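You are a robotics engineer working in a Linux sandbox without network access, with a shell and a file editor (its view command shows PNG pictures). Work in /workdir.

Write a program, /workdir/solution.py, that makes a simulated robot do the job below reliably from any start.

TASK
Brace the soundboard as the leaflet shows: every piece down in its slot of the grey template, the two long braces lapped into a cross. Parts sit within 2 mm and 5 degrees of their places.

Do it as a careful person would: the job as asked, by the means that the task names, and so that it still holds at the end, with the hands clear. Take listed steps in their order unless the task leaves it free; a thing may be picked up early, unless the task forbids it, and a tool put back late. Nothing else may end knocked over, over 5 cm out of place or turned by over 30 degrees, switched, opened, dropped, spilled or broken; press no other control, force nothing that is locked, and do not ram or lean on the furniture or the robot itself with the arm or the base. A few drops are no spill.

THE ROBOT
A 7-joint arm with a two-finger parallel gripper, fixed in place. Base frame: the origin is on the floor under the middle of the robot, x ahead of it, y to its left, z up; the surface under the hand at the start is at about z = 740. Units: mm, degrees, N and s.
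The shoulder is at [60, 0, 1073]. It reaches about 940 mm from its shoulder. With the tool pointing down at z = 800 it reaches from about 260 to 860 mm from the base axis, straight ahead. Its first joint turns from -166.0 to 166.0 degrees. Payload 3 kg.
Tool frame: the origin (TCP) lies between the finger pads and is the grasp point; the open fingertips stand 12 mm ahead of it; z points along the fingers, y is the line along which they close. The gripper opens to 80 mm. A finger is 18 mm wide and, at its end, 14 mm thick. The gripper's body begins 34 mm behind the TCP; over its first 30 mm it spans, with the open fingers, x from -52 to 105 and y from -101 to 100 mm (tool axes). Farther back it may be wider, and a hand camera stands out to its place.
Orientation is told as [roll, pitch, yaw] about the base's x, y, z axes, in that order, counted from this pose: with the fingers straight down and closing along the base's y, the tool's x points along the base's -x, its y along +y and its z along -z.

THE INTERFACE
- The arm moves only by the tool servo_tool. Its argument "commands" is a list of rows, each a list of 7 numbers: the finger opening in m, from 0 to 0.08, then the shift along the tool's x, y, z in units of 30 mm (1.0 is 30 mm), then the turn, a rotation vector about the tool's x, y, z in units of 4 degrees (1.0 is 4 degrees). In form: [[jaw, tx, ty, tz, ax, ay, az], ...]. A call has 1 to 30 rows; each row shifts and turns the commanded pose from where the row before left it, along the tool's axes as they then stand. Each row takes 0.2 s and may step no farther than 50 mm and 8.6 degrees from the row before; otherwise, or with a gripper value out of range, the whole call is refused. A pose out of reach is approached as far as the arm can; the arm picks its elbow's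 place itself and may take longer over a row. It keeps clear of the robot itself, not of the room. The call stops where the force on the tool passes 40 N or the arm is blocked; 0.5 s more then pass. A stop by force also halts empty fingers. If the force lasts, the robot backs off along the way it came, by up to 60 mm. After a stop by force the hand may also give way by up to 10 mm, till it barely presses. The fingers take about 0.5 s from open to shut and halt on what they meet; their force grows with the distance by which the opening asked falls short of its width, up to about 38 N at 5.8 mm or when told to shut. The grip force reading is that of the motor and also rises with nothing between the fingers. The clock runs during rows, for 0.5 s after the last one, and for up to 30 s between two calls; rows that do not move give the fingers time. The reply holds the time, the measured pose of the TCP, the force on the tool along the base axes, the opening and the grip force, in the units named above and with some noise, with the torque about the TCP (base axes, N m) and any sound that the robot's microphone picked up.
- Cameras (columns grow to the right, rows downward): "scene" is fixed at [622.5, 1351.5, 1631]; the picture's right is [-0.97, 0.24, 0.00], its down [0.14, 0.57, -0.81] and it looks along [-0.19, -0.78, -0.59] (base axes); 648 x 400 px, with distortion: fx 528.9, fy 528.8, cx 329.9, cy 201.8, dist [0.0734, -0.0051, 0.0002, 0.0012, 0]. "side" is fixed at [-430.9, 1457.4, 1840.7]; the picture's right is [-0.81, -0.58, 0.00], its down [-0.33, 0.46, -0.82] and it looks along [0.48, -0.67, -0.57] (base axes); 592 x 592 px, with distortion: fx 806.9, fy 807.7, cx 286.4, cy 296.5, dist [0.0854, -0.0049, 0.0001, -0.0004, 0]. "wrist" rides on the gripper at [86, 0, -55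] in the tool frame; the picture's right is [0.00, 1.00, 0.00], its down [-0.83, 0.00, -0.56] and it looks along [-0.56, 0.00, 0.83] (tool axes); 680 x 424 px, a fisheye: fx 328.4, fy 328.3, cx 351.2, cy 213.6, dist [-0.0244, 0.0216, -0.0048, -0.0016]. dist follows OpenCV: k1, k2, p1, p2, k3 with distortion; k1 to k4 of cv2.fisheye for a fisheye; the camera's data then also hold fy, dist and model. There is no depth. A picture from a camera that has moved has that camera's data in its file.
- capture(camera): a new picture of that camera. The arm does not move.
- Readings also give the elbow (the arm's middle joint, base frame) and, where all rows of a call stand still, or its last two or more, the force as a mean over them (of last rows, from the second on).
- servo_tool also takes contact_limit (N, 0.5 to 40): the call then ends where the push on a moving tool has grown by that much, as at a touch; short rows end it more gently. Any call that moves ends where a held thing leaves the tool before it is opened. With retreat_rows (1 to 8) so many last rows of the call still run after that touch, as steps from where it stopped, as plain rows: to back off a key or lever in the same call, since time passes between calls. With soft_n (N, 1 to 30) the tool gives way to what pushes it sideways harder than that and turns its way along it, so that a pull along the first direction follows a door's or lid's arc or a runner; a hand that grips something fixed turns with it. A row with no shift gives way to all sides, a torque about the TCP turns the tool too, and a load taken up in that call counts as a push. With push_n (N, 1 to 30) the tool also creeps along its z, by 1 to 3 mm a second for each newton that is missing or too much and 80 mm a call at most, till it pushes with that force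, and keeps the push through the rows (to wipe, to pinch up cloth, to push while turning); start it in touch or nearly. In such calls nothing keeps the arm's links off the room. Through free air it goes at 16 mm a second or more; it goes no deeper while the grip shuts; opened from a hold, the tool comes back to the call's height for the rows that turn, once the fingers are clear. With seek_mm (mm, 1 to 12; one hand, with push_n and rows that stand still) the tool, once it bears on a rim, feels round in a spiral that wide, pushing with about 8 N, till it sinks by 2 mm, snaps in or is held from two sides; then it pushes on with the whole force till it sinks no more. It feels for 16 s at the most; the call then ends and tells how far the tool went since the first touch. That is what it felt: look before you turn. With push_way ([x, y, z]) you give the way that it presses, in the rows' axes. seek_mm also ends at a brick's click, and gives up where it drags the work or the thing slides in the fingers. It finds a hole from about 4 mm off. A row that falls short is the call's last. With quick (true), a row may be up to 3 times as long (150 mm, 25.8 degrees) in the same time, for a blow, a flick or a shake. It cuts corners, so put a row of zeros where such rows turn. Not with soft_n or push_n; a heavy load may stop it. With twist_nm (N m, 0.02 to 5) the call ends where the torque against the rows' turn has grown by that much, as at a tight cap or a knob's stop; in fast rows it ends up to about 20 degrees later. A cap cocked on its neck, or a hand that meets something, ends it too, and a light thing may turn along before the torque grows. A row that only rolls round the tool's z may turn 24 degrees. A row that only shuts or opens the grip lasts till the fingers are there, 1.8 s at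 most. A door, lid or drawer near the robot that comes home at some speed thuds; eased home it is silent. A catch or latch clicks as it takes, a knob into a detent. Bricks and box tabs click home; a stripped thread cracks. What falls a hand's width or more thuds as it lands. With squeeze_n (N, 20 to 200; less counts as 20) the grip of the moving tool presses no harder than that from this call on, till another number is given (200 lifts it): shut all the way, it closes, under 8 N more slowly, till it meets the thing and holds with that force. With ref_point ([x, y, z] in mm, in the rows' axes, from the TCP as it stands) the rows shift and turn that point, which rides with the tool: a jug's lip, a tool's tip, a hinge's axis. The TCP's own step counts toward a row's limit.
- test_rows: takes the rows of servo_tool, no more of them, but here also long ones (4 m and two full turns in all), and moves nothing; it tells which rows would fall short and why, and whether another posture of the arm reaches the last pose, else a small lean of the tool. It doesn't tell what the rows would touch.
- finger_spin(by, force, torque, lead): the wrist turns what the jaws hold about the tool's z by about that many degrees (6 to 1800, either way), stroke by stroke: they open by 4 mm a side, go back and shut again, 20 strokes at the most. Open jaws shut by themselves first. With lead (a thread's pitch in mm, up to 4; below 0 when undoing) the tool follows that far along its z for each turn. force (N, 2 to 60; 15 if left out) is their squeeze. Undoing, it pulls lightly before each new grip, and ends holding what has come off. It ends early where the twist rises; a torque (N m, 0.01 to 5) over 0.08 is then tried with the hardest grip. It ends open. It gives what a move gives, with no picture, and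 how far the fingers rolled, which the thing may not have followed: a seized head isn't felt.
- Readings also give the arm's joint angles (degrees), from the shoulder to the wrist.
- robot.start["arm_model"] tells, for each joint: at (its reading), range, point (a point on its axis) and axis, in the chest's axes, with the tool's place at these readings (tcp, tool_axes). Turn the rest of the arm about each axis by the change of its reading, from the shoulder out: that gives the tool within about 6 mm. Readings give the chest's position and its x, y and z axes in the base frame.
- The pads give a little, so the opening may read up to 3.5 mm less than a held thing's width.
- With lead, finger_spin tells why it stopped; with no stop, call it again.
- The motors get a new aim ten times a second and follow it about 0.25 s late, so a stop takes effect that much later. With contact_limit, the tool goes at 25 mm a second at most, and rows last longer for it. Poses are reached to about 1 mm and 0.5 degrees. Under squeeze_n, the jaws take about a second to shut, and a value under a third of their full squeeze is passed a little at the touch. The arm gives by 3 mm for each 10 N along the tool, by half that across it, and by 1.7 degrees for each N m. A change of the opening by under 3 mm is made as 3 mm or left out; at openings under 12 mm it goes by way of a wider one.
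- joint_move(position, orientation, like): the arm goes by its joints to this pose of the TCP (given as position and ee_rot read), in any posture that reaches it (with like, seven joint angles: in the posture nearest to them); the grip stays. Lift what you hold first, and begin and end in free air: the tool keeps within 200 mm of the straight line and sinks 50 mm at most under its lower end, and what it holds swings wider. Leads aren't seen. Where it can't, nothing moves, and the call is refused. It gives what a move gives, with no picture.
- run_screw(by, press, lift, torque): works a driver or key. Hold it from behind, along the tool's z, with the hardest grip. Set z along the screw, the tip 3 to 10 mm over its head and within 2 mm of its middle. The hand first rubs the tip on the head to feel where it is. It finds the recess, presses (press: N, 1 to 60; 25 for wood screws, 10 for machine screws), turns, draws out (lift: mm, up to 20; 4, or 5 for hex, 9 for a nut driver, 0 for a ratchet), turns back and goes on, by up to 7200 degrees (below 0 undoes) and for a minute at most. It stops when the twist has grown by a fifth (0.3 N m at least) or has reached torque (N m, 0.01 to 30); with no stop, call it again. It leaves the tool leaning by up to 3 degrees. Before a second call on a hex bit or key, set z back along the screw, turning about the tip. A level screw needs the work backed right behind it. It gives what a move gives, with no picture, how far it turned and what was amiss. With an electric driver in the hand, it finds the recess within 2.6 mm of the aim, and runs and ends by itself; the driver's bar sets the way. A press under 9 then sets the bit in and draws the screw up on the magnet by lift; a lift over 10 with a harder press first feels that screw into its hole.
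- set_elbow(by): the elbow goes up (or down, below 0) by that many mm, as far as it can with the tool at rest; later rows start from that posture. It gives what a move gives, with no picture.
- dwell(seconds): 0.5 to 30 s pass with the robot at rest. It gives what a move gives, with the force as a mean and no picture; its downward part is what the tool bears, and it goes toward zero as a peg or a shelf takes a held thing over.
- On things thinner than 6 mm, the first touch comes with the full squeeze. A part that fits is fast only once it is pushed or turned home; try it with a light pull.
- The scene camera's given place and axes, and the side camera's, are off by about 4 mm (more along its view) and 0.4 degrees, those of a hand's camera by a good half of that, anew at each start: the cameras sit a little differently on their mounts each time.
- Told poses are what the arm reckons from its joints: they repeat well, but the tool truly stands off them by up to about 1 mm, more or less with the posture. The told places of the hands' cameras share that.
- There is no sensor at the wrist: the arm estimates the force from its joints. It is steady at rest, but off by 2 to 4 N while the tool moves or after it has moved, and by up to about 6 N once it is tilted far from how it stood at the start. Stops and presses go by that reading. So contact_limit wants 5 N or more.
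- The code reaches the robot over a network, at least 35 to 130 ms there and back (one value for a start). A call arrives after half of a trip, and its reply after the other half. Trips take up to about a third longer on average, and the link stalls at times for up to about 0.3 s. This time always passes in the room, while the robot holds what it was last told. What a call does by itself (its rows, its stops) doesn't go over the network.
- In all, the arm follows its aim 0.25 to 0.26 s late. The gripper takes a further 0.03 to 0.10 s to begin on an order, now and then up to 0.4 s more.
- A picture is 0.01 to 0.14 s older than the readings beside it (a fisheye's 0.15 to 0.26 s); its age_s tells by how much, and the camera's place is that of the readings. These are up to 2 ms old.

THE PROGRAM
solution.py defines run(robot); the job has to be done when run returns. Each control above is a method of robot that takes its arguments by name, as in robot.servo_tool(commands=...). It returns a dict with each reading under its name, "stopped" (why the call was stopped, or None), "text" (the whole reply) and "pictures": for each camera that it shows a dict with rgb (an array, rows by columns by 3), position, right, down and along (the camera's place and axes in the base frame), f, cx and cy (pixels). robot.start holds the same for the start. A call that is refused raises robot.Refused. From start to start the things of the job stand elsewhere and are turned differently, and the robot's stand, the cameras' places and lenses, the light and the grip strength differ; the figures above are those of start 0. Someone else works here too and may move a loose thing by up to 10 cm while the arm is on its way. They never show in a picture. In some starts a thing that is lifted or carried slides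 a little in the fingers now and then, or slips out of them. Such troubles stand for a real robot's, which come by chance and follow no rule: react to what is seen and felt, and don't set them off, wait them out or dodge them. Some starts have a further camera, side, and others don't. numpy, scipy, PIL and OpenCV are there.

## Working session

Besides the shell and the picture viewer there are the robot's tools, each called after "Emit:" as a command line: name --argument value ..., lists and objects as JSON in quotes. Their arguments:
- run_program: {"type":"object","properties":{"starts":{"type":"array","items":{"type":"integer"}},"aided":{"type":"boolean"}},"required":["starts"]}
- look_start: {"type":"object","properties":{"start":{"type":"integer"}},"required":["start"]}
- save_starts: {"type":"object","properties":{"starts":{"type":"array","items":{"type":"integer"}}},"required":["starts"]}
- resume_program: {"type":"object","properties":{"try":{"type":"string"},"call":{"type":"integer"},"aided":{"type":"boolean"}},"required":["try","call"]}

Start 0 reads:
clock: 0.0
position: [225.3, 436.4, 1022.5]
ee_rot: [0.0, 0.2, -0.2]
force: [0.0, 0.0, 0.0]
ft_torque: [0.0, 0.0, 0.0]
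grip_width: 80.0
gripper_force: 0.0
joint angles: [68.8, -10.3, 0.4, 137.9, 0.3, 52.5, 69.2]
elbow: [67.9, 23.0, 1399.2]
chest position: [-0.3, -0.1, 1073.1]
chest axes: [[1.0, -0.0002, 0.0], [0.0002, 1.0, 0.0], [0.0, 0.0, 1.0]]
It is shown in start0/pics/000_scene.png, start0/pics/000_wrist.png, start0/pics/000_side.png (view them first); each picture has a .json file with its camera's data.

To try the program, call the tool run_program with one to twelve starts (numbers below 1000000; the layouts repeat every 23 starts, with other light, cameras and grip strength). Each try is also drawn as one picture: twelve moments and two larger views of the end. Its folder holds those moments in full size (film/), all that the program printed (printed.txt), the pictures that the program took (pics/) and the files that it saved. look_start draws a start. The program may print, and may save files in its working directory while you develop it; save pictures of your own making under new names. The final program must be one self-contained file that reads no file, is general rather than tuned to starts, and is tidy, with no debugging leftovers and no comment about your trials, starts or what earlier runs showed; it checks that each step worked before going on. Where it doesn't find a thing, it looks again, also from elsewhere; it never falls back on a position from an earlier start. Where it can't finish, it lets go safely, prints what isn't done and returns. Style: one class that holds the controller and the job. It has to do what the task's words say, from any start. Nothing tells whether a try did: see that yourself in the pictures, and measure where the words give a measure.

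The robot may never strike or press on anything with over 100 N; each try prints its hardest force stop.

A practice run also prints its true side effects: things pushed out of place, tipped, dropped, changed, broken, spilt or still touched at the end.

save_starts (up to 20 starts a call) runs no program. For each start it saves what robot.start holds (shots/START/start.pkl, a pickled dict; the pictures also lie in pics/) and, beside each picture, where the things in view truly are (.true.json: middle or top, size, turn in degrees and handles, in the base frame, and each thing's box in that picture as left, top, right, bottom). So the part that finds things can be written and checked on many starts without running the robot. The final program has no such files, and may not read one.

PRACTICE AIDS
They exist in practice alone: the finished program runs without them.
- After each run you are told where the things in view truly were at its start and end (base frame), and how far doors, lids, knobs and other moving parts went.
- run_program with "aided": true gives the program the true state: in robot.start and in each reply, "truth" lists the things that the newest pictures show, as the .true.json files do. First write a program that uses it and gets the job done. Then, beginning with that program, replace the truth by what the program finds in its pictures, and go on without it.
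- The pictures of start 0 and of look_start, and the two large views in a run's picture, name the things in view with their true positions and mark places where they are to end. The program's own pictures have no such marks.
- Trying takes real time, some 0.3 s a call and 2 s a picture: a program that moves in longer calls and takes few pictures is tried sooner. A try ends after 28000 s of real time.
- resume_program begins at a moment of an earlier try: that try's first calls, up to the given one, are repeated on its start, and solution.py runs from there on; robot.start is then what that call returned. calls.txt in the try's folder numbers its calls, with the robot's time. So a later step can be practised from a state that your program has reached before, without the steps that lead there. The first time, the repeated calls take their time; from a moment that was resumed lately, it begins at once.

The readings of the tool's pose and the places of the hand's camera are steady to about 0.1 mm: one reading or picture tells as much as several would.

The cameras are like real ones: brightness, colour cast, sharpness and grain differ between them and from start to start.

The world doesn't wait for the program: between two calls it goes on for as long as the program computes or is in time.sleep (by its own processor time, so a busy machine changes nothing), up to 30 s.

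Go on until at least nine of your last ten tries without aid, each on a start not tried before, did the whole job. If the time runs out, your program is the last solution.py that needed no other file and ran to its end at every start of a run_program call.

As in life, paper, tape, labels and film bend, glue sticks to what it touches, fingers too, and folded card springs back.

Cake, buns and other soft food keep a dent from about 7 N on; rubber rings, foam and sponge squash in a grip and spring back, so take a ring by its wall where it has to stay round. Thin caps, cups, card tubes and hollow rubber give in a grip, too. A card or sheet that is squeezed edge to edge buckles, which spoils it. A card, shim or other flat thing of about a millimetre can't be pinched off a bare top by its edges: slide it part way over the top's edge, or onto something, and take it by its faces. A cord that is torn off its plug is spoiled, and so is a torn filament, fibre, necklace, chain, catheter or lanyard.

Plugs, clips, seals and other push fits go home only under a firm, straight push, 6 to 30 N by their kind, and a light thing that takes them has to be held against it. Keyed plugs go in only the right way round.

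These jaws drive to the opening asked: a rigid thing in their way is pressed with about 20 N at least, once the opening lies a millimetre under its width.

```bash
cd /workdir; ls -laR . | head -50; cat start0/pics/*.json; nproc; free -g; python3 -V
```

```text
.:
total 16
drwxr-xr-x  4 agent agent 4096 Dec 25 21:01 .
drwxr-xr-x 22 root  root  4096 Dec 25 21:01 ..
drwxr-xr-x  2 agent agent 4096 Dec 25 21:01 pics
drwxr-xr-x  3 agent agent 4096 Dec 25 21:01 start0

./pics:
total 8
drwxr-xr-x 2 agent agent 4096 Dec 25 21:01 .
drwxr-xr-x 4 agent agent 4096 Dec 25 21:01 ..

./start0:
total 12
drwxr-xr-x 3 agent agent 4096 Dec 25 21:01 .
drwxr-xr-x 4 agent agent 4096 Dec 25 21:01 ..
drwxr-xr-x 2 agent agent 4096 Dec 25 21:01 pics

./start0/pics:
total 1400
drwxr-xr-x 2 agent agent   4096 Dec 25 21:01 .
drwxr-xr-x 3 agent agent   4096 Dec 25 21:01 ..
-rw-r--r-- 1 agent agent    274 Jan  1  1970 000_scene.json
-rw-r--r-- 1 agent agent 412620 Jan  1  1970 000_scene.png
-rw-r--r-- 1 agent agent    276 Jan  1  1970 000_side.json
-rw-r--r-- 1 agent agent 577528 Jan  1  1970 000_side.png
-rw-r--r-- 1 agent agent    269 Jan  1  1970 000_wrist.json
-rw-r--r-- 1 agent agent 420908 Jan  1  1970 000_wrist.png
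{"position": [622.5, 1351.5, 1631.0], "right": [-0.9708, 0.2399, 0.0], "down": [0.1414, 0.5723, -0.8077], "along": [-0.1938, -0.7841, -0.5896], "f": 528.9, "cx": 329.9, "cy": 201.8, "fy": 528.8, "dist": [0.0734, -0.0051, 0.0002, 0.0012, 0], "model": "radial", "age_s": 0.04}{"position": [-430.9, 1457.4, 1840.7], "right": [-0.8136, -0.5815, 0.0], "down": [-0.3298, 0.4615, -0.8235], "along": [0.4789, -0.67, -0.5673], "f": 806.9, "cx": 286.4, "cy": 296.5, "fy": 807.7, "dist": [0.0854, -0.0049, 0.0001, -0.0004, 0], "model": "radial", "age_s": 0.033}{"position": [139.9, 436.5, 1077.3], "right": [0.0028, 1.0, -0.0], "down": [0.8293, -0.0022, 0.5589], "along": [0.5589, -0.0016, -0.8293], "f": 328.4, "cx": 351.2, "cy": 213.6, "fy": 328.3, "dist": [-0.0244, 0.0216, -0.0048, -0.0016], "model": "fisheye", "age_s": 0.18}2
               total        used        free      shared  buff/cache   available
Mem:               3           0           3           0           0           3
Swap:              0           0           0
Python 3.13.15
```

View /workdir/start0/pics/000_scene.png

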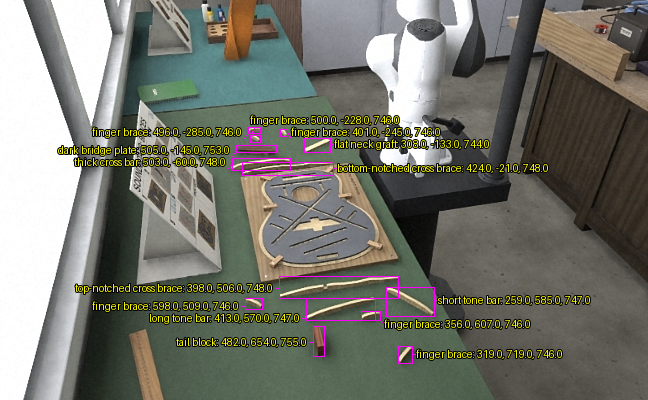

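View /workdir/start0/pics/000_wrist.png

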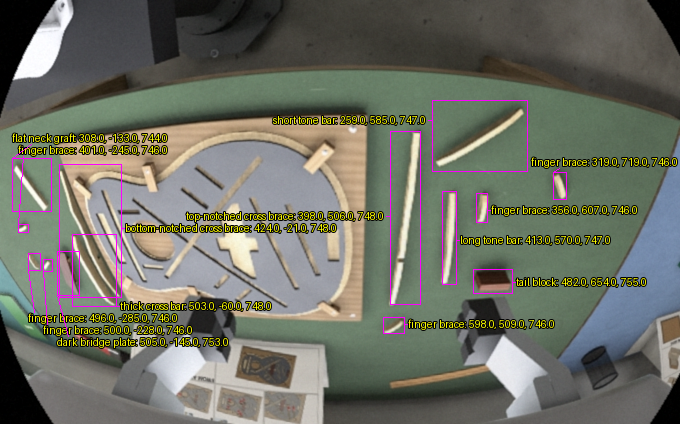

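View /workdir/start0/pics/000_side.png

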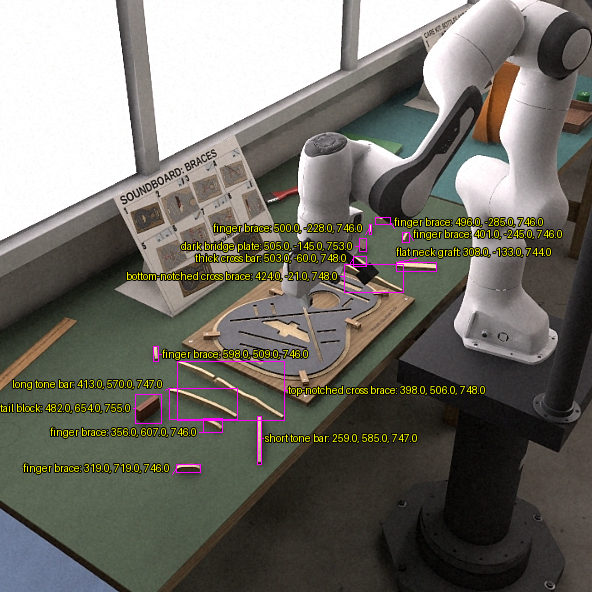

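Emit:
save_starts --starts '[0,1,2,3,4,5,6,7,8,9,10,11,12,13,14,15,16,17,18,19]'

```text
shots/0: start.pkl, pics/000_scene.true.json, pics/000_wrist.true.json, pics/000_side.true.json
shots/1: start.pkl, pics/000_scene.true.json, pics/000_wrist.true.json, pics/000_side.true.json
shots/2: start.pkl, pics/000_scene.true.json, pics/000_wrist.true.json, pics/000_side.true.json
shots/3: start.pkl, pics/000_scene.true.json, pics/000_wrist.true.json, pics/000_side.true.json
shots/4: start.pkl, pics/000_scene.true.json, pics/000_wrist.true.json, pics/000_side.true.json
shots/5: start.pkl, pics/000_scene.true.json, pics/000_wrist.true.json, pics/000_side.true.json
shots/6: start.pkl, pics/000_scene.true.json, pics/000_wrist.true.json, pics/000_side.true.json
shots/7: start.pkl, pics/000_scene.true.json, pics/000_wrist.true.json, pics/000_side.true.json
shots/8: start.pkl, pics/000_scene.true.json, pics/000_wrist.true.json, pics/000_side.true.json
shots/9: start.pkl, pics/000_scene.true.json, pics/000_wrist.true.json, pics/000_side.true.json
shots/10: start.pkl, pics/000_scene.true.json, pics/000_wrist.true.json, pics/000_side.true.json
shots/11: start.pkl, pics/000_scene.true.json, pics/000_wrist.true.json, pics/000_side.true.json
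shots/12: start.pkl, pics/000_scene.true.json, pics/000_wrist.true.json, pics/000_side.true.json
shots/13: start.pkl, pics/000_scene.true.json, pics/000_wrist.true.json, pics/000_side.true.json
shots/14: start.pkl, pics/000_scene.true.json, pics/000_wrist.true.json, pics/000_side.true.json
shots/15: start.pkl, pics/000_scene.true.json, pics/000_wrist.true.json, pics/000_side.true.json
shots/16: start.pkl, pics/000_scene.true.json, pics/000_wrist.true.json, pics/000_side.true.json
shots/17: start.pkl, pics/000_scene.true.json, pics/000_wrist.true.json, pics/000_side.true.json
shots/18: start.pkl, pics/000_scene.true.json, pics/000_wrist.true.json, pics/000_side.true.json
shots/19: start.pkl, pics/000_scene.true.json, pics/000_wrist.true.json, pics/000_side.true.json
```

```bash
cd /workdir; ls -R shots | head -40; cat shots/0/pics/*scene*.true.json; pip list 2>/dev/null
```

```text
shots:
0
1
10
11
12
13
14
15
16
17
18
19
2
3
4
5
6
7
8
9

shots/0:
pics
start.pkl

shots/0/pics:
000_scene.json
000_scene.png
000_scene.true.json
000_side.json
000_side.png
000_side.true.json
000_wrist.json
000_wrist.png
000_wrist.true.json

shots/1:
pics
start.pkl
{"time_s": 0.0, "things": [{"name": "top-notched cross brace", "centre": [398.0, 506.0, 748.0], "size": [280.0, 7.0, 16.0], "yaw": -2.0, "tilt": 0, "foot_top_z": [740.0, 756.0], "box": [279, 276, 398, 298]}, {"name": "bottom-notched cross brace", "centre": [424.0, -21.0, 748.0], "size": [280.0, 7.0, 16.0], "yaw": -2.0, "tilt": 0, "foot_top_z": [740.0, 756.0], "box": [242, 162, 333, 175]}, {"name": "thick cross bar", "centre": [503.0, -60.0, 748.0], "size": [180.0, 11.0, 17.0], "yaw": 1.0, "tilt": 0, "foot_top_z": [740.0, 757.0], "box": [232, 158, 290, 170]}, {"name": "long tone bar", "centre": [413.0, 570.0, 747.0], "size": [160.0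, 7.0, 14.0], "yaw": 6.0, "tilt": 0, "foot_top_z": [740.0, 754.0], "box": [306, 298, 375, 320]}, {"name": "short tone bar", "centre": [259.0, 585.0, 747.0], "size": [120.0, 7.0, 14.0], "yaw": -53.0, "tilt": 0, "foot_top_z": [740.0, 754.0], "box": [386, 287, 434, 316]}, {"name": "finger brace", "centre": [356.0, 607.0, 746.0], "size": [42.0, 7.0, 12.0], "yaw": -177.0, "tilt": 0, "foot_top_z": [740.0, 752.0], "box": [361, 311, 380, 320]}, {"name": "finger brace", "centre": [598.0, 509.0, 746.0], "size": [42.0, 7.0, 12.0], "yaw": -43.0, "tilt": 0, "foot_top_z": [740.0, 752.0], "box": [245, 298, 262, 309]}, {"name": "finger brace", "centre": [319.0, 719.0, 746.0], "size": [42.0, 7.0, 12.0], "yaw": -143.0, "tilt": 0, "foot_top_z": [740.0, 752.0], "box": [398, 346, 412, 363]}, {"name": "finger brace", "centre": [401.0, -245.0, 746.0], "size": [42.0, 7.0, 12.0], "yaw": 103.0, "tilt": 0, "foot_top_z": [740.0, 752.0], "box": [280, 129, 287, 136]}, {"name": "finger brace", "centre": [496.0, -285.0, 746.0], "size": [42.0, 7.0, 12.0], "yaw": -173.0, "tilt": 0, "foot_top_z": [740.0, 752.0], "box": [248, 127, 260, 133]}, {"name": "finger brace", "centre": [500.0, -228.0, 746.0], "size": [42.0, 7.0, 12.0], "yaw": 120.0, "tilt": 0, "foot_top_z": [740.0, 752.0], "box": [250, 135, 260, 142]}, {"name": "flat neck graft", "centre": [308.0, -133.0, 744.0], "size": [100.0, 18.0, 8.0], "yaw": -151.0, "tilt": 0, "foot_top_z": [740.0, 748.0], "box": [304, 138, 330, 152]}, {"name": "tail block", "centre": [482.0, 654.0, 755.0], "size": [52.0, 14.0, 30.0], "yaw": -92.0, "tilt": 0, "foot_top_z": [740.0, 770.0], "box": [313, 326, 324, 356]}, {"name": "dark bridge plate", "centre": [505.0, -145.0, 753.0], "size": [30.0, 128.0, 4.0], "yaw": -110.0, "tilt": 0, "foot_top_z": [751.0, 755.0], "box": [236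, 145, 276, 152]}]}
```

Emit:
save_starts --starts '[20,21,22,23,24,25,26,27,28,29,30,31,32,33,34,35,36,37,38,39]'

```text
shots/20: start.pkl, pics/000_scene.true.json, pics/000_wrist.true.json, pics/000_side.true.json
shots/21: start.pkl, pics/000_scene.true.json, pics/000_wrist.true.json, pics/000_side.true.json
shots/22: start.pkl, pics/000_scene.true.json, pics/000_wrist.true.json, pics/000_side.true.json
shots/23: start.pkl, pics/000_scene.true.json, pics/000_wrist.true.json, pics/000_side.true.json
shots/24: start.pkl, pics/000_scene.true.json, pics/000_wrist.true.json, pics/000_side.true.json
shots/25: start.pkl, pics/000_scene.true.json, pics/000_wrist.true.json, pics/000_side.true.json
shots/26: start.pkl, pics/000_scene.true.json, pics/000_wrist.true.json, pics/000_side.true.json
shots/27: start.pkl, pics/000_scene.true.json, pics/000_wrist.true.json, pics/000_side.true.json
shots/28: start.pkl, pics/000_scene.true.json, pics/000_wrist.true.json, pics/000_side.true.json
shots/29: start.pkl, pics/000_scene.true.json, pics/000_wrist.true.json, pics/000_side.true.json
shots/30: start.pkl, pics/000_scene.true.json, pics/000_wrist.true.json, pics/000_side.true.json
shots/31: start.pkl, pics/000_scene.true.json, pics/000_wrist.true.json, pics/000_side.true.json
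shots/32: start.pkl, pics/000_scene.true.json, pics/000_wrist.true.json, pics/000_side.true.json
shots/33: start.pkl, pics/000_scene.true.json, pics/000_wrist.true.json, pics/000_side.true.json
shots/34: start.pkl, pics/000_scene.true.json, pics/000_wrist.true.json, pics/000_side.true.json
shots/35: start.pkl, pics/000_scene.true.json, pics/000_wrist.true.json, pics/000_side.true.json
shots/36: start.pkl, pics/000_scene.true.json, pics/000_wrist.true.json, pics/000_side.true.json
shots/37: start.pkl, pics/000_scene.true.json, pics/000_wrist.true.json, pics/000_side.true.json
shots/38: start.pkl, pics/000_scene.true.json, pics/000_wrist.true.json, pics/000_side.true.json
shots/39: start.pkl, pics/000_scene.true.json, pics/000_wrist.true.json, pics/000_side.true.json
```

```bash
cd /workdir; mkdir -p view; python3 -c "
import pickle,numpy as np,cv2,json,glob
for a in range(0,24,6):
    ims=[]
    for i in range(a,a+6):
        s=pickle.load(open(f'shots/{i}/start.pkl','rb'))
        im=s['pictures']['wrist']['rgb']
        ims.append(cv2.resize(im,(680,424)))
    cv2.imwrite(f'view/w{a}.png',np.vstack([np.hstack(ims[0:2]),np.hstack(ims[2:4]),np.hstack(ims[4:6])])[...,::-1])
for i in range(40):
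    s=pickle.load(open(f'shots/{i}/start.pkl','rb'))
    print(i,s['position'],s['ee_rot'],s['chest position'],{k:(p['rgb'].shape[:2],p['f'],p['model']) for k,p in s['pictures'].items()})
"

```

```text
0 [225.3, 436.4, 1022.5] [0.0, 0.2, -0.2] [-0.3, -0.1, 1073.1] {'scene': ((400, 648), 528.9, 'radial'), 'wrist': ((424, 680), 328.4, 'fisheye'), 'side': ((592, 592), 806.9, 'radial')}
1 [348.9, 336.8, 1068.2] [0.0, 0.0, 0.0] [-0.1, -0.0, 1073.2] {'scene': ((400, 648), 385.1, 'radial'), 'wrist': ((424, 680), 328.4, 'fisheye'), 'side': ((592, 592), 508.5, 'radial')}
2 [452.2, 255.6, 1079.7] [0.0, 0.0, 0.0] [0.0, -0.1, 1073.0] {'scene': ((400, 648), 438.1, 'radial'), 'wrist': ((424, 680), 328.4, 'fisheye'), 'side': ((592, 592), 466.2, 'radial')}
3 [444.7, 262.8, 983.9] [0.0, 0.0, 0.1] [0.2, -0.1, 1073.1] {'scene': ((400, 648), 405.5, 'radial'), 'wrist': ((424, 680), 328.4, 'fisheye'), 'side': ((592, 592), 691.9, 'radial')}
4 [549.0, 51.0, 1015.0] [0.0, 0.0, 0.0] [0.0, -0.0, 1072.8] {'scene': ((400, 648), 443.8, 'radial'), 'wrist': ((424, 680), 328.4, 'fisheye'), 'side': ((592, 592), 527.2, 'radial')}
5 [465.8, -32.4, 985.2] [0.0, 0.0, 0.0] [-0.1, -0.1, 1072.9] {'scene': ((400, 648), 341.6, 'radial'), 'wrist': ((424, 680), 328.4, 'fisheye'), 'side': ((592, 592), 443.1, 'radial')}
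6 [53.8, 502.2, 1018.9] [0.1, 0.0, 0.2] [-0.1, 0.0, 1072.9] {'scene': ((400, 648), 340.7, 'radial'), 'wrist': ((424, 680), 328.4, 'fisheye'), 'side': ((592, 592), 624.6, 'radial')}
7 [118.5, 354.9, 1011.5] [0.0, 0.0, 0.1] [-0.2, 0.1, 1072.9] {'scene': ((400, 648), 373.5, 'radial'), 'wrist': ((424, 680), 328.4, 'fisheye'), 'side': ((592, 592), 457.1, 'radial')}
8 [353.7, 154.0, 1058.0] [0.0, -0.1, 0.0] [0.2, -0.1, 1073.1] {'scene': ((400, 648), 352.7, 'radial'), 'wrist': ((424, 680), 328.4, 'fisheye'), 'side': ((592, 592), 488.3, 'radial')}
9 [308.5, 458.4, 1051.1] [0.0, 0.0, 0.0] [-0.1, -0.1, 1072.9] {'scene': ((400, 648), 371.4, 'radial'), 'wrist': ((424, 680), 328.4, 'fisheye'), 'side': ((592, 592), 686.3, 'radial')}
10 [40.1, 459.6, 1030.7] [0.0, 0.0, 0.3] [-0.0, 0.1, 1072.9] {'scene': ((400, 648), 321.7, 'radial'), 'wrist': ((424, 680), 328.4, 'fisheye'), 'side': ((592, 592), 541.2, 'radial')}
11 [391.0, 287.0, 1053.4] [0.0, 0.0, 0.0] [-0.0, 0.1, 1073.0] {'scene': ((400, 648), 515.1, 'radial'), 'wrist': ((424, 680), 328.4, 'fisheye'), 'side': ((592, 592), 439.4, 'radial')}
12 [234.9, 492.9, 1023.6] [0.0, 0.0, -0.1] [0.0, -0.1, 1072.9] {'scene': ((400, 648), 531.5, 'radial'), 'wrist': ((424, 680), 328.4, 'fisheye'), 'side': ((592, 592), 459.6, 'radial')}
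13 [411.6, 255.8, 1010.8] [0.0, 0.1, -0.1] [0.2, -0.1, 1073.1] {'scene': ((400, 648), 333.0, 'radial'), 'wrist': ((424, 680), 328.4, 'fisheye'), 'side': ((592, 592), 570.4, 'radial')}
14 [179.8, 524.7, 1040.8] [0.0, 0.0, 0.0] [0.2, 0.1, 1073.0] {'scene': ((400, 648), 524.9, 'radial'), 'wrist': ((424, 680), 328.4, 'fisheye'), 'side': ((592, 592), 593.7, 'radial')}
15 [478.9, 191.6, 1005.0] [0.0, 0.0, -0.1] [0.0, -0.0, 1073.1] {'scene': ((400, 648), 392.0, 'radial'), 'wrist': ((424, 680), 328.4, 'fisheye'), 'side': ((592, 592), 677.3, 'radial')}
16 [77.0, 394.3, 1007.1] [0.0, 0.0, 0.0] [-0.0, 0.1, 1073.2] {'scene': ((400, 648), 531.5, 'radial'), 'wrist': ((424, 680), 328.4, 'fisheye'), 'side': ((592, 592), 470.1, 'radial')}
17 [2.8, 489.7, 1070.5] [0.0, 0.1, 0.0] [0.0, 0.0, 1072.9] {'scene': ((400, 648), 509.4, 'radial'), 'wrist': ((424, 680), 328.4, 'fisheye'), 'side': ((592, 592), 496.0, 'radial')}
18 [-36.5, 404.9, 1038.7] [0.0, 0.0, 0.0] [-0.1, 0.3, 1073.0] {'scene': ((400, 648), 327.1, 'radial'), 'wrist': ((424, 680), 328.4, 'fisheye'), 'side': ((592, 592), 627.9, 'radial')}
19 [328.1, 357.7, 1089.3] [0.0, 0.2, 0.0] [0.1, 0.0, 1073.1] {'scene': ((400, 648), 426.3, 'radial'), 'wrist': ((424, 680), 328.4, 'fisheye'), 'side': ((592, 592), 511.6, 'radial')}
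20 [396.1, 108.2, 1077.7] [0.0, 0.0, 0.0] [-0.1, -0.2, 1072.8] {'scene': ((400, 648), 531.5, 'radial'), 'wrist': ((424, 680), 328.4, 'fisheye'), 'side': ((592, 592), 424.0, 'radial')}
21 [344.6, 441.3, 1088.3] [0.0, 0.0, 0.0] [0.0, 0.1, 1073.0] {'scene': ((400, 648), 384.7, 'radial'), 'wrist': ((424, 680), 328.4, 'fisheye'), 'side': ((592, 592), 600.7, 'radial')}
22 [406.0, 163.1, 1019.2] [0.0, 0.0, 0.0] [-0.2, -0.0, 1073.1] {'scene': ((400, 648), 335.4, 'radial'), 'wrist': ((424, 680), 328.4, 'fisheye'), 'side': ((592, 592), 702.7, 'radial')}
23 [230.2, 462.1, 1038.9] [0.1, 0.0, 0.0] [-0.1, 0.1, 1073.0] {'scene': ((400, 648), 405.6, 'radial'), 'wrist': ((424, 680), 328.4, 'fisheye'), 'side': ((592, 592), 481.5, 'radial')}
24 [475.8, 79.2, 1057.6] [0.0, 0.0, 0.0] [0.0, -0.1, 1073.2] {'scene': ((400, 648), 345.5, 'radial'), 'wrist': ((424, 680), 328.4, 'fisheye'), 'side': ((592, 592), 505.2, 'radial')}
25 [41.3, 536.3, 1038.2] [0.0, 0.0, 0.0] [0.1, 0.1, 1073.0] {'scene': ((400, 648), 531.5, 'radial'), 'wrist': ((424, 680), 328.4, 'fisheye'), 'side': ((592, 592), 507.6, 'radial')}
26 [202.9, 330.8, 1031.2] [0.0, 0.1, 0.0] [-0.0, 0.0, 1073.0] {'scene': ((400, 648), 531.5, 'radial'), 'wrist': ((424, 680), 328.4, 'fisheye'), 'side': ((592, 592), 569.4, 'radial')}
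27 [341.1, 345.2, 1083.6] [0.0, 0.0, 0.0] [0.0, 0.3, 1073.0] {'scene': ((400, 648), 393.9, 'radial'), 'wrist': ((424, 680), 328.4, 'fisheye'), 'side': ((592, 592), 534.8, 'radial')}
28 [419.7, 243.9, 1069.0] [0.0, 0.0, 0.1] [0.1, -0.0, 1073.0] {'scene': ((400, 648), 421.1, 'radial'), 'wrist': ((424, 680), 328.4, 'fisheye'), 'side': ((592, 592), 397.4, 'radial')}
29 [149.9, 381.2, 1048.8] [0.1, 0.0, 0.1] [-0.0, -0.0, 1073.3] {'scene': ((400, 648), 480.2, 'radial'), 'wrist': ((424, 680), 328.4, 'fisheye'), 'side': ((592, 592), 714.3, 'radial')}
30 [130.0, 524.0, 1073.3] [0.0, 0.0, 0.1] [-0.1, 0.1, 1073.0] {'scene': ((400, 648), 420.6, 'radial'), 'wrist': ((424, 680), 328.4, 'fisheye'), 'side': ((592, 592), 535.5, 'radial')}
31 [510.4, -84.2, 990.6] [0.0, 0.0, 0.0] [-0.1, -0.1, 1072.9] {'scene': ((400, 648), 354.1, 'radial'), 'wrist': ((424, 680), 328.4, 'fisheye'), 'side': ((592, 592), 563.8, 'radial')}
32 [492.5, 164.2, 1045.6] [0.0, 0.0, 0.1] [0.0, 0.1, 1073.1] {'scene': ((400, 648), 411.2, 'radial'), 'wrist': ((424, 680), 328.4, 'fisheye'), 'side': ((592, 592), 466.7, 'radial')}
33 [318.5, 383.1, 1081.3] [0.0, 0.0, 0.0] [0.1, 0.2, 1073.0] {'scene': ((400, 648), 531.5, 'radial'), 'wrist': ((424, 680), 328.4, 'fisheye'), 'side': ((592, 592), 530.2, 'radial')}
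34 [263.2, 414.4, 1016.5] [0.0, 0.0, 0.0] [-0.0, 0.0, 1073.1] {'scene': ((400, 648), 315.1, 'radial'), 'wrist': ((424, 680), 328.4, 'fisheye'), 'side': ((592, 592), 615.8, 'radial')}
35 [384.5, 295.7, 1082.4] [0.0, 0.1, -0.1] [0.0, 0.3, 1073.0] {'scene': ((400, 648), 481.0, 'radial'), 'wrist': ((424, 680), 328.4, 'fisheye'), 'side': ((592, 592), 606.3, 'radial')}
36 [211.3, 405.0, 1002.7] [0.0, 0.0, 0.1] [-0.1, -0.1, 1072.8] {'scene': ((400, 648), 524.7, 'radial'), 'wrist': ((424, 680), 328.4, 'fisheye'), 'side': ((592, 592), 653.1, 'radial')}
37 [543.2, 72.7, 995.0] [0.0, 0.1, 0.0] [0.1, -0.0, 1073.2] {'scene': ((400, 648), 481.0, 'radial'), 'wrist': ((424, 680), 328.4, 'fisheye'), 'side': ((592, 592), 485.3, 'radial')}
38 [225.8, 434.8, 1015.8] [0.0, -0.1, 0.0] [0.1, 0.1, 1073.0] {'scene': ((400, 648), 416.4, 'radial'), 'wrist': ((424, 680), 328.4, 'fisheye'), 'side': ((592, 592), 483.0, 'radial')}
39 [32.6, 436.2, 992.0] [0.1, 0.0, 0.1] [-0.1, 0.1, 1072.9] {'scene': ((400, 648), 517.6, 'radial'), 'wrist': ((424, 680), 328.4, 'fisheye'), 'side': ((592, 592), 464.3, 'radial')}
```

```bash
cd /workdir; python3 -c "
import json,glob
for i in range(24):
    th={}
    for f in glob.glob(f'shots/{i}/pics/*.true.json'):
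        for t in json.load(open(f))['things']:
            th[(t['name'],tuple(t['centre']))]=t
    print('START',i,len(th))
    for k in sorted(th):
        t=th[k];print('   ',t['name'],t['centre'],t['size'],t['yaw'],t['tilt'],t['foot_top_z'],[k for k in t if k not in('name','centre','size','yaw','tilt','foot_top_z','box')] or '')
" | head -200

```

```text
START 0 14
    bottom-notched cross brace [424.0, -21.0, 748.0] [280.0, 7.0, 16.0] -2.0 0 [740.0, 756.0] 
    dark bridge plate [505.0, -145.0, 753.0] [30.0, 128.0, 4.0] -110.0 0 [751.0, 755.0] 
    finger brace [319.0, 719.0, 746.0] [42.0, 7.0, 12.0] -143.0 0 [740.0, 752.0] 
    finger brace [356.0, 607.0, 746.0] [42.0, 7.0, 12.0] -177.0 0 [740.0, 752.0] 
    finger brace [401.0, -245.0, 746.0] [42.0, 7.0, 12.0] 103.0 0 [740.0, 752.0] 
    finger brace [496.0, -285.0, 746.0] [42.0, 7.0, 12.0] -173.0 0 [740.0, 752.0] 
    finger brace [500.0, -228.0, 746.0] [42.0, 7.0, 12.0] 120.0 0 [740.0, 752.0] 
    finger brace [598.0, 509.0, 746.0] [42.0, 7.0, 12.0] -43.0 0 [740.0, 752.0] 
    flat neck graft [308.0, -133.0, 744.0] [100.0, 18.0, 8.0] -151.0 0 [740.0, 748.0] 
    long tone bar [413.0, 570.0, 747.0] [160.0, 7.0, 14.0] 6.0 0 [740.0, 754.0] 
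    short tone bar [259.0, 585.0, 747.0] [120.0, 7.0, 14.0] -53.0 0 [740.0, 754.0] 
    tail block [482.0, 654.0, 755.0] [52.0, 14.0, 30.0] -92.0 0 [740.0, 770.0] 
    thick cross bar [503.0, -60.0, 748.0] [180.0, 11.0, 17.0] 1.0 0 [740.0, 757.0] 
    top-notched cross brace [398.0, 506.0, 748.0] [280.0, 7.0, 16.0] -2.0 0 [740.0, 756.0] 
START 1 14
    bottom-notched cross brace [679.0, 136.0, 748.0] [280.0, 7.0, 16.0] 46.0 0 [740.0, 756.0] 
    dark bridge plate [800.0, 56.0, 753.0] [30.0, 128.0, 4.0] -49.0 0 [751.0, 755.0] 
    finger brace [133.0, 576.0, 746.0] [42.0, 7.0, 12.0] 175.0 0 [740.0, 752.0] 
    finger brace [203.0, 510.0, 746.0] [42.0, 7.0, 12.0] 108.0 0 [740.0, 752.0] 
    finger brace [467.0, 653.0, 746.0] [42.0, 7.0, 12.0] 37.0 0 [740.0, 752.0] 
    finger brace [706.0, -95.0, 746.0] [42.0, 7.0, 12.0] 23.0 0 [740.0, 752.0] 
    finger brace [847.0, 146.0, 746.0] [42.0, 7.0, 12.0] 94.0 0 [740.0, 752.0] 
    finger brace [854.0, 0.0, 746.0] [42.0, 7.0, 12.0] -136.0 0 [740.0, 752.0] 
    flat neck graft [587.0, -20.0, 744.0] [100.0, 18.0, 8.0] 132.0 0 [740.0, 748.0] 
    long tone bar [316.0, 508.0, 747.0] [160.0, 7.0, 14.0] -149.0 0 [740.0, 754.0] 
    short tone bar [67.0, 499.0, 747.0] [120.0, 7.0, 14.0] 97.0 0 [740.0, 754.0] 
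    tail block [223.0, 417.0, 755.0] [52.0, 14.0, 30.0] -80.0 0 [740.0, 770.0] 
    thick cross bar [714.0, 73.0, 748.0] [180.0, 11.0, 17.0] 30.0 0 [740.0, 757.0] 
    top-notched cross brace [292.0, 653.0, 748.0] [280.0, 7.0, 16.0] 22.0 0 [740.0, 756.0] 
START 2 15
    bottom-notched cross brace [718.0, 269.0, 748.0] [280.0, 7.0, 16.0] -53.0 0 [740.0, 756.0] 
    bracing leaflet [731.0, 481.0, 873.0] [420.0, 193.0, 265.0] -43.0 0 [740.0, 1005.0] 
    dark bridge plate [757.0, 7.0, 753.0] [30.0, 128.0, 4.0] -38.0 0 [751.0, 755.0] 
    finger brace [142.0, 567.0, 746.0] [42.0, 7.0, 12.0] 24.0 0 [740.0, 752.0] 
    finger brace [159.0, 330.0, 746.0] [42.0, 7.0, 12.0] -129.0 0 [740.0, 752.0] 
    finger brace [216.0, 509.0, 746.0] [42.0, 7.0, 12.0] 50.0 0 [740.0, 752.0] 
    finger brace [519.0, -66.0, 746.0] [42.0, 7.0, 12.0] 150.0 0 [740.0, 752.0] 
    finger brace [616.0, 46.0, 746.0] [42.0, 7.0, 12.0] -108.0 0 [740.0, 752.0] 
    finger brace [757.0, 98.0, 746.0] [42.0, 7.0, 12.0] 100.0 0 [740.0, 752.0] 
    flat neck graft [665.0, 124.0, 744.0] [100.0, 18.0, 8.0] 53.0 0 [740.0, 748.0] 
    long tone bar [276.0, 662.0, 747.0] [160.0, 7.0, 14.0] -155.0 0 [740.0, 754.0] 
    short tone bar [21.0, 505.0, 747.0] [120.0, 7.0, 14.0] -98.0 0 [740.0, 754.0] 
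    tail block [202.0, 704.0, 755.0] [52.0, 14.0, 30.0] -139.0 0 [740.0, 770.0] 
    thick cross bar [788.0, -102.0, 748.0] [180.0, 11.0, 17.0] 20.0 0 [740.0, 757.0] 
    top-notched cross brace [247.0, 463.0, 748.0] [280.0, 7.0, 16.0] 48.0 0 [740.0, 756.0] 
START 3 16
    bottom-notched cross brace [612.0, 155.0, 748.0] [280.0, 7.0, 16.0] 46.0 0 [740.0, 756.0] 
    bracing leaflet [646.0, 623.0, 873.0] [420.0, 193.0, 265.0] -45.0 0 [740.0, 1005.0] 
    dark bridge plate [728.0, 116.0, 753.0] [30.0, 128.0, 4.0] -40.0 0 [751.0, 755.0] 
    finger brace [176.0, 675.0, 746.0] [42.0, 7.0, 12.0] 94.0 0 [740.0, 752.0] 
    finger brace [205.0, 324.0, 746.0] [42.0, 7.0, 12.0] -21.0 0 [740.0, 752.0] 
    finger brace [233.0, 671.0, 746.0] [42.0, 7.0, 12.0] -121.0 0 [740.0, 752.0] 
    finger brace [573.0, 47.0, 746.0] [42.0, 7.0, 12.0] 27.0 0 [740.0, 752.0] 
    finger brace [689.0, -4.0, 746.0] [42.0, 7.0, 12.0] -135.0 0 [740.0, 752.0] 
    finger brace [746.0, 323.0, 746.0] [42.0, 7.0, 12.0] 59.0 0 [740.0, 752.0] 
    flat neck graft [638.0, -42.0, 744.0] [100.0, 18.0, 8.0] -61.0 0 [740.0, 748.0] 
    long tone bar [297.0, 690.0, 747.0] [160.0, 7.0, 14.0] 44.0 0 [740.0, 754.0] 
    short tone bar [101.0, 800.0, 747.0] [120.0, 7.0, 14.0] -85.0 0 [740.0, 754.0] 
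    tail block [272.0, 761.0, 755.0] [52.0, 14.0, 30.0] 162.0 0 [740.0, 770.0] 
    thick cross bar [728.0, 214.0, 748.0] [180.0, 11.0, 17.0] -126.0 0 [740.0, 757.0] 
    top-notched cross brace [264.0, 610.0, 748.0] [280.0, 7.0, 16.0] 49.0 0 [740.0, 756.0] 
    wooden rest [728.0, 116.0, 745.0] [78.0, 24.0, 11.0] 50.0 0 [740.0, 751.0] 
START 4 15
    bottom-notched cross brace [475.0, -551.0, 748.0] [280.0, 7.0, 16.0] 176.0 0 [740.0, 756.0] 
    bracing leaflet [867.0, -51.0, 873.0] [420.0, 193.0, 265.0] -98.0 0 [740.0, 1005.0] 
    dark bridge plate [596.0, -413.0, 753.0] [30.0, 128.0, 4.0] -117.0 0 [751.0, 755.0] 
    finger brace [374.0, -474.0, 746.0] [42.0, 7.0, 12.0] 113.0 0 [740.0, 752.0] 
    finger brace [409.0, 254.0, 746.0] [42.0, 7.0, 12.0] -127.0 0 [740.0, 752.0] 
    finger brace [483.0, -339.0, 746.0] [42.0, 7.0, 12.0] -19.0 0 [740.0, 752.0] 
    finger brace [549.0, 266.0, 746.0] [42.0, 7.0, 12.0] 76.0 0 [740.0, 752.0] 
    finger brace [550.0, 321.0, 746.0] [42.0, 7.0, 12.0] -45.0 0 [740.0, 752.0] 
    finger brace [665.0, -502.0, 746.0] [42.0, 7.0, 12.0] -146.0 0 [740.0, 752.0] 
    flat neck graft [427.0, -407.0, 744.0] [100.0, 18.0, 8.0] -5.0 0 [740.0, 748.0] 
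    long tone bar [431.0, 372.0, 747.0] [160.0, 7.0, 14.0] 169.0 0 [740.0, 754.0] 
    short tone bar [703.0, 386.0, 747.0] [120.0, 7.0, 14.0] 161.0 0 [740.0, 754.0] 
    tail block [746.0, 237.0, 755.0] [52.0, 14.0, 30.0] -152.0 0 [740.0, 770.0] 
    thick cross bar [711.0, -219.0, 748.0] [180.0, 11.0, 17.0] -96.0 0 [740.0, 757.0] 
    top-notched cross brace [509.0, 195.0, 748.0] [280.0, 7.0, 16.0] 1.0 0 [740.0, 756.0] 
START 5 14
    bottom-notched cross brace [782.0, 105.0, 748.0] [280.0, 7.0, 16.0] 47.0 0 [740.0, 756.0] 
    dark bridge plate [919.0, -54.0, 753.0] [30.0, 128.0, 4.0] -43.0 0 [751.0, 755.0] 
    finger brace [215.0, 480.0, 746.0] [42.0, 7.0, 12.0] -7.0 0 [740.0, 752.0] 
    finger brace [296.0, 459.0, 746.0] [42.0, 7.0, 12.0] 42.0 0 [740.0, 752.0] 
    finger brace [372.0, 528.0, 746.0] [42.0, 7.0, 12.0] -9.0 0 [740.0, 752.0] 
    finger brace [749.0, -28.0, 746.0] [42.0, 7.0, 12.0] 114.0 0 [740.0, 752.0] 
    finger brace [760.0, -105.0, 746.0] [42.0, 7.0, 12.0] -45.0 0 [740.0, 752.0] 
    finger brace [814.0, -117.0, 746.0] [42.0, 7.0, 12.0] 119.0 0 [740.0, 752.0] 
    flat neck graft [911.0, 67.0, 744.0] [100.0, 18.0, 8.0] 65.0 0 [740.0, 748.0] 
    long tone bar [530.0, 551.0, 747.0] [160.0, 7.0, 14.0] -140.0 0 [740.0, 754.0] 
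    short tone bar [524.0, 670.0, 747.0] [120.0, 7.0, 14.0] -1.0 0 [740.0, 754.0] 
    tail block [407.0, 580.0, 755.0] [52.0, 14.0, 30.0] 11.0 0 [740.0, 770.0] 
    thick cross bar [852.0, 122.0, 748.0] [180.0, 11.0, 17.0] 49.0 0 [740.0, 757.0] 
    top-notched cross brace [416.0, 491.0, 748.0] [280.0, 7.0, 16.0] 42.0 0 [740.0, 756.0] 
START 6 14
    bottom-notched cross brace [668.0, 108.0, 748.0] [280.0, 7.0, 16.0] 44.0 0 [740.0, 756.0] 
    dark bridge plate [890.0, 65.0, 753.0] [30.0, 128.0, 4.0] -28.0 0 [751.0, 755.0] 
    finger brace [196.0, 488.0, 746.0] [42.0, 7.0, 12.0] 50.0 0 [740.0, 752.0] 
    finger brace [272.0, 684.0, 746.0] [42.0, 7.0, 12.0] -129.0 0 [740.0, 752.0] 
    finger brace [316.0, 725.0, 746.0] [42.0, 7.0, 12.0] 155.0 0 [740.0, 752.0] 
    finger brace [616.0, -41.0, 746.0] [42.0, 7.0, 12.0] 8.0 0 [740.0, 752.0] 
    finger brace [720.0, 22.0, 746.0] [42.0, 7.0, 12.0] 44.0 0 [740.0, 752.0] 
    finger brace [786.0, 140.0, 746.0] [42.0, 7.0, 12.0] -178.0 0 [740.0, 752.0] 
    flat neck graft [771.0, -53.0, 744.0] [100.0, 18.0, 8.0] -168.0 0 [740.0, 748.0] 
    long tone bar [144.0, 675.0, 747.0] [160.0, 7.0, 14.0] 65.0 0 [740.0, 754.0] 
    short tone bar [260.0, 601.0, 747.0] [120.0, 7.0, 14.0] 29.0 0 [740.0, 754.0] 
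    tail block [148.0, 419.0, 755.0] [52.0, 14.0, 30.0] -123.0 0 [740.0, 770.0] 
    thick cross bar [878.0, 299.0, 748.0] [180.0, 11.0, 17.0] 55.0 0 [740.0, 757.0] 
    top-notched cross brace [357.0, 566.0, 748.0] [280.0, 7.0, 16.0] 49.0 0 [740.0, 756.0] 
START 7 14
    bottom-notched cross brace [883.0, -6.0, 748.0] [280.0, 7.0, 16.0] -153.0 0 [740.0, 756.0] 
    dark bridge plate [852.0, 90.0, 753.0] [30.0, 128.0, 4.0] -45.0 0 [751.0, 755.0] 
    finger brace [81.0, 458.0, 746.0] [42.0, 7.0, 12.0] 87.0 0 [740.0, 752.0] 
    finger brace [301.0, 727.0, 746.0] [42.0, 7.0, 12.0] -17.0 0 [740.0, 752.0] 
    finger brace [370.0, 682.0, 746.0] [42.0, 7.0, 12.0] -15.0 0 [740.0, 752.0] 
    finger brace [383.0, 76.0, 746.0] [42.0, 7.0, 12.0] 119.0 0 [740.0, 752.0] 
    finger brace [656.0, 343.0, 746.0] [42.0, 7.0, 12.0] 150.0 0 [740.0, 752.0] 
    finger brace [787.0, 202.0, 746.0] [42.0, 7.0, 12.0] 76.0 0 [740.0, 752.0] 
    flat neck graft [669.0, -54.0, 744.0] [100.0, 18.0, 8.0] 71.0 0 [740.0, 748.0] 
    long tone bar [281.0, 570.0, 747.0] [160.0, 7.0, 14.0] 45.0 0 [740.0, 754.0] 
    short tone bar [243.0, 493.0, 747.0] [120.0, 7.0, 14.0] 45.0 0 [740.0, 754.0] 
    tail block [133.0, 509.0, 755.0] [52.0, 14.0, 30.0] 2.0 0 [740.0, 770.0] 
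    thick cross bar [678.0, 84.0, 748.0] [180.0, 11.0, 17.0] 56.0 0 [740.0, 757.0] 
    top-notched cross brace [123.0, 659.0, 748.0] [280.0, 7.0, 16.0] -151.0 0 [740.0, 756.0] 
START 8 14
    bottom-notched cross brace [342.0, -387.0, 748.0] [280.0, 7.0, 16.0] -87.0 0 [740.0, 756.0] 
    dark bridge plate [586.0, -400.0, 753.0] [30.0, 128.0, 4.0] -75.0 0 [751.0, 755.0] 
    finger brace [349.0, 346.0, 746.0] [42.0, 7.0, 12.0] -100.0 0 [740.0, 752.0] 
    finger brace [419.0, -398.0, 746.0] [42.0, 7.0, 12.0] -152.0 0 [740.0, 752.0] 
    finger brace [436.0, 435.0, 746.0] [42.0, 7.0, 12.0] 118.0 0 [740.0, 752.0] 
    finger brace [501.0, -484.0, 746.0] [42.0, 7.0, 12.0] 175.0 0 [740.0, 752.0] 
    finger brace [502.0, 358.0, 746.0] [42.0, 7.0, 12.0] 82.0 0 [740.0, 752.0] 
    finger brace [696.0, -412.0, 746.0] [42.0, 7.0, 12.0] 54.0 0 [740.0, 752.0] 
    flat neck graft [658.0, -232.0, 744.0] [100.0, 18.0, 8.0] 165.0 0 [740.0, 748.0] 
    long tone bar [396.0, 511.0, 747.0] [160.0, 7.0, 14.0] -8.0 0 [740.0, 754.0] 
    short tone bar [756.0, 500.0, 747.0] [120.0, 7.0, 14.0] 125.0 0 [740.0, 754.0] 
    tail block [427.0, 319.0, 755.0] [52.0, 14.0, 30.0] -63.0 0 [740.0, 770.0] 
    thick cross bar [514.0, -307.0, 748.0] [180.0, 11.0, 17.0] 164.0 0 [740.0, 757.0] 
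    top-notched cross brace [682.0, 358.0, 748.0] [280.0, 7.0, 16.0] -157.0 0 [740.0, 756.0] 
START 9 14
    bottom-notched cross brace [664.0, 167.0, 748.0] [280.0, 7.0, 16.0] 42.0 0 [740.0, 756.0] 
    dark bridge plate [792.0, 129.0, 753.0] [30.0, 128.0, 4.0] -51.0 0 [751.0, 755.0] 
    finger brace [10.0, 676.0, 746.0] [42.0, 7.0, 12.0] 118.0 0 [740.0, 752.0] 
    finger brace [108.0, 605.0, 746.0] [42.0, 7.0, 12.0] -134.0 0 [740.0, 752.0] 
    finger brace [368.0, 702.0, 746.0] [42.0, 7.0, 12.0] 96.0 0 [740.0, 752.0] 
    finger brace [592.0, 151.0, 746.0] [42.0, 7.0, 12.0] -158.0 0 [740.0, 752.0] 
    finger brace [629.0, 50.0, 746.0] [42.0, 7.0, 12.0] 161.0 0 [740.0, 752.0] 
    finger brace [794.0, 43.0, 746.0] [42.0, 7.0, 12.0] -122.0 0 [740.0, 752.0] 
    flat neck graft [551.0, 22.0, 744.0] [100.0, 18.0, 8.0] 154.0 0 [740.0, 748.0] 
    long tone bar [298.0, 717.0, 747.0] [160.0, 7.0, 14.0] -121.0 0 [740.0, 754.0] 
    short tone bar [184.0, 703.0, 747.0] [120.0, 7.0, 14.0] 41.0 0 [740.0, 754.0] 
    tail block [511.0, 552.0, 755.0] [52.0, 14.0, 30.0] 131.0 0 [740.0, 770.0] 
    thick cross bar [711.0, 140.0, 748.0] [180.0, 11.0, 17.0] 47.0 0 [740.0, 757.0] 
    top-notched cross brace [255.0, 571.0, 748.0] [280.0, 7.0, 16.0] 45.0 0 [740.0, 756.0] 
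START 10 14
    bottom-notched cross brace [624.0, 164.0, 748.0] [280.0, 7.0, 16.0] 38.0 0 [740.0, 756.0] 
    dark bridge plate [727.0, 55.0, 753.0] [30.0, 128.0, 4.0] -62.0 0 [751.0, 755.0] 
    finger brace [119.0, 601.0, 746.0] [42.0, 7.0, 12.0] -34.0 0 [740.0, 752.0] 
    finger brace [151.0, 668.0, 746.0] [42.0, 7.0, 12.0] -39.0 0 [740.0, 752.0] 
    finger brace [230.0, 697.0, 746.0] [42.0, 7.0, 12.0] 68.0 0 [740.0, 752.0] 
    finger brace [558.0, -1.0, 746.0] [42.0, 7.0, 12.0] 3.0 0 [740.0, 752.0] 
    finger brace [607.0, -106.0, 746.0] [42.0, 7.0, 12.0] -12.0 0 [740.0, 752.0] 
    finger brace [794.0, 262.0, 746.0] [42.0, 7.0, 12.0] -99.0 0 [740.0, 752.0] 
    flat neck graft [668.0, -145.0, 744.0] [100.0, 18.0, 8.0] 59.0 0 [740.0, 748.0] 
    long tone bar [266.0, 552.0, 747.0] [160.0, 7.0, 14.0] -125.0 0 [740.0, 754.0] 
    short tone bar [59.0, 638.0, 747.0] [120.0, 7.0, 14.0] 46.0 0 [740.0, 754.0] 
    tail block [130.0, 771.0, 755.0] [52.0, 14.0, 30.0] -55.0 0 [740.0, 770.0] 
    thick cross bar [673.0, 106.0, 748.0] [180.0, 11.0, 17.0] 40.0 0 [740.0, 757.0] 
    top-notched cross brace [172.0, 538.0, 748.0] [280.0, 7.0, 16.0] -136.0 0 [740.0, 756.0] 
START 11 14
    bottom-notched cross brace [523.0, -432.0, 748.0] [280.0, 7.0, 16.0] 91.0 0 [740.0, 756.0] 
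    dark bridge plate [728.0, -384.0, 753.0] [30.0, 128.0, 4.0] -86.0 0 [751.0, 755.0] 
    finger brace [446.0, 474.0, 746.0] [42.0, 7.0, 12.0] -174.0 0 [740.0, 752.0] 
    finger brace [474.0, -312.0, 746.0] [42.0, 7.0, 12.0] -1.0 0 [740.0, 752.0] 
    finger brace [505.0, 372.0, 746.0] [42.0, 7.0, 12.0] 163.0 0 [740.0, 752.0] 
    finger brace [610.0, 491.0, 746.0] [42.0, 7.0, 12.0] -166.0 0 [740.0, 752.0] 
    finger brace [613.0, -383.0, 746.0] [42.0, 7.0, 12.0] -105.0 0 [740.0, 752.0] 
    finger brace [688.0, -475.0, 746.0] [42.0, 7.0, 12.0] 19.0 0 [740.0, 752.0] 
    flat neck graft [582.0, -224.0, 744.0] [100.0, 18.0, 8.0] -2.0 0 [740.0, 748.0] 
    long tone bar [621.0, 390.0, 747.0] [160.0, 7.0, 14.0] 162.0 0 [740.0, 754.0] 
    short tone bar [670.0, 284.0, 747.0] [120.0, 7.0, 14.0] 6.0 0 [740.0, 754.0] 
    tail block [606.0, 550.0, 755.0] [52.0, 14.0, 30.0] -163.0 0 [740.0, 770.0] 
    thick cross bar [737.0, -266.0, 748.0] [180.0, 11.0, 17.0] 11.0 0 [740.0, 757.0] 
    top-notched cross brace [569.0, 313.0, 748.0] [280.0, 7.0, 16.0] 0.0 0 [740.0, 756.0] 
START 12 14
    bottom-notched cross brace [601.0, 198.0, 748.0] [280.0, 7.0, 16.0] 45.0 0 [740.0, 756.0] 
    dark bridge plate [688.0, 89.0, 753.0] [30.0, 128.0, 4.0] -37.0 0 [751.0, 755.0] 
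    finger brace [73.0, 505.0, 746.0] [42.0, 7.0, 12.0] -31.0 0 [740.0, 752.0] 
    finger brace [100.0, 598.0, 746.0] [42.0, 7.0, 12.0] 180.0 0 [740.0, 752.0] 
    finger brace [113.0, 698.0, 746.0] [42.0, 7.0, 12.0] 43.0 0 [740.0, 752.0] 
    finger brace [554.0, 59.0, 746.0] [42.0, 7.0, 12.0] -92.0 0 [740.0, 752.0] 
    finger brace [635.0, -32.0, 746.0] [42.0, 7.0, 12.0] -26.0 0 [740.0, 752.0] 
    finger brace [789.0, 100.0, 746.0] [42.0, 7.0, 12.0] -128.0 0 [740.0, 752.0] 
    flat neck graft [867.0, 171.0, 744.0] [100.0, 18.0, 8.0] -30.0 0 [740.0, 748.0] 
    long tone bar [193.0, 791.0, 747.0] [160.0, 7.0, 14.0] 145.0 0 [740.0, 754.0] 
    short tone bar [93.0, 431.0, 747.0] [120.0, 7.0, 14.0] 128.0 0 [740.0, 754.0] 
    tail block [201.0, 661.0, 755.0] [52.0, 14.0, 30.0] 95.0 0 [740.0, 770.0] 
    thick cross bar [648.0, 191.0, 748.0] [180.0, 11.0, 17.0] 53.0 0 [740.0, 757.0] 
    top-notched cross brace [286.0, 606.0, 748.0] [280.0, 7.0, 16.0] -140.0 0 [740.0, 756.0] 
START 13 16Traceback (most recent call last):
  File "<string>", line 10, in <module>
    t=th[k];print('   ',t['name'],t['centre'],t['size'],t['yaw'],t['tilt'],t['foot_top_z'],[k for k in t if k not in('name','centre','size','yaw','tilt','foot_top_z','box')] or '')
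            ~~~~~^^^^^^^^^^^^^^^^^^^^^^^^^^^^^^^^^^^^^^^^^^^^^^^^^^^^^^^^^^^^^^^^^^^^^^^^^^^^^^^^^^^^^^^^^^^^^^^^^^^^^^^^^^^^^^^^^^^^^^^^^^^^^^^^^^^^^^^^^^^^^^^^^^^^^^^^^^^^^^^^^^^
BrokenPipeError: [Errno 32] Broken pipe
```

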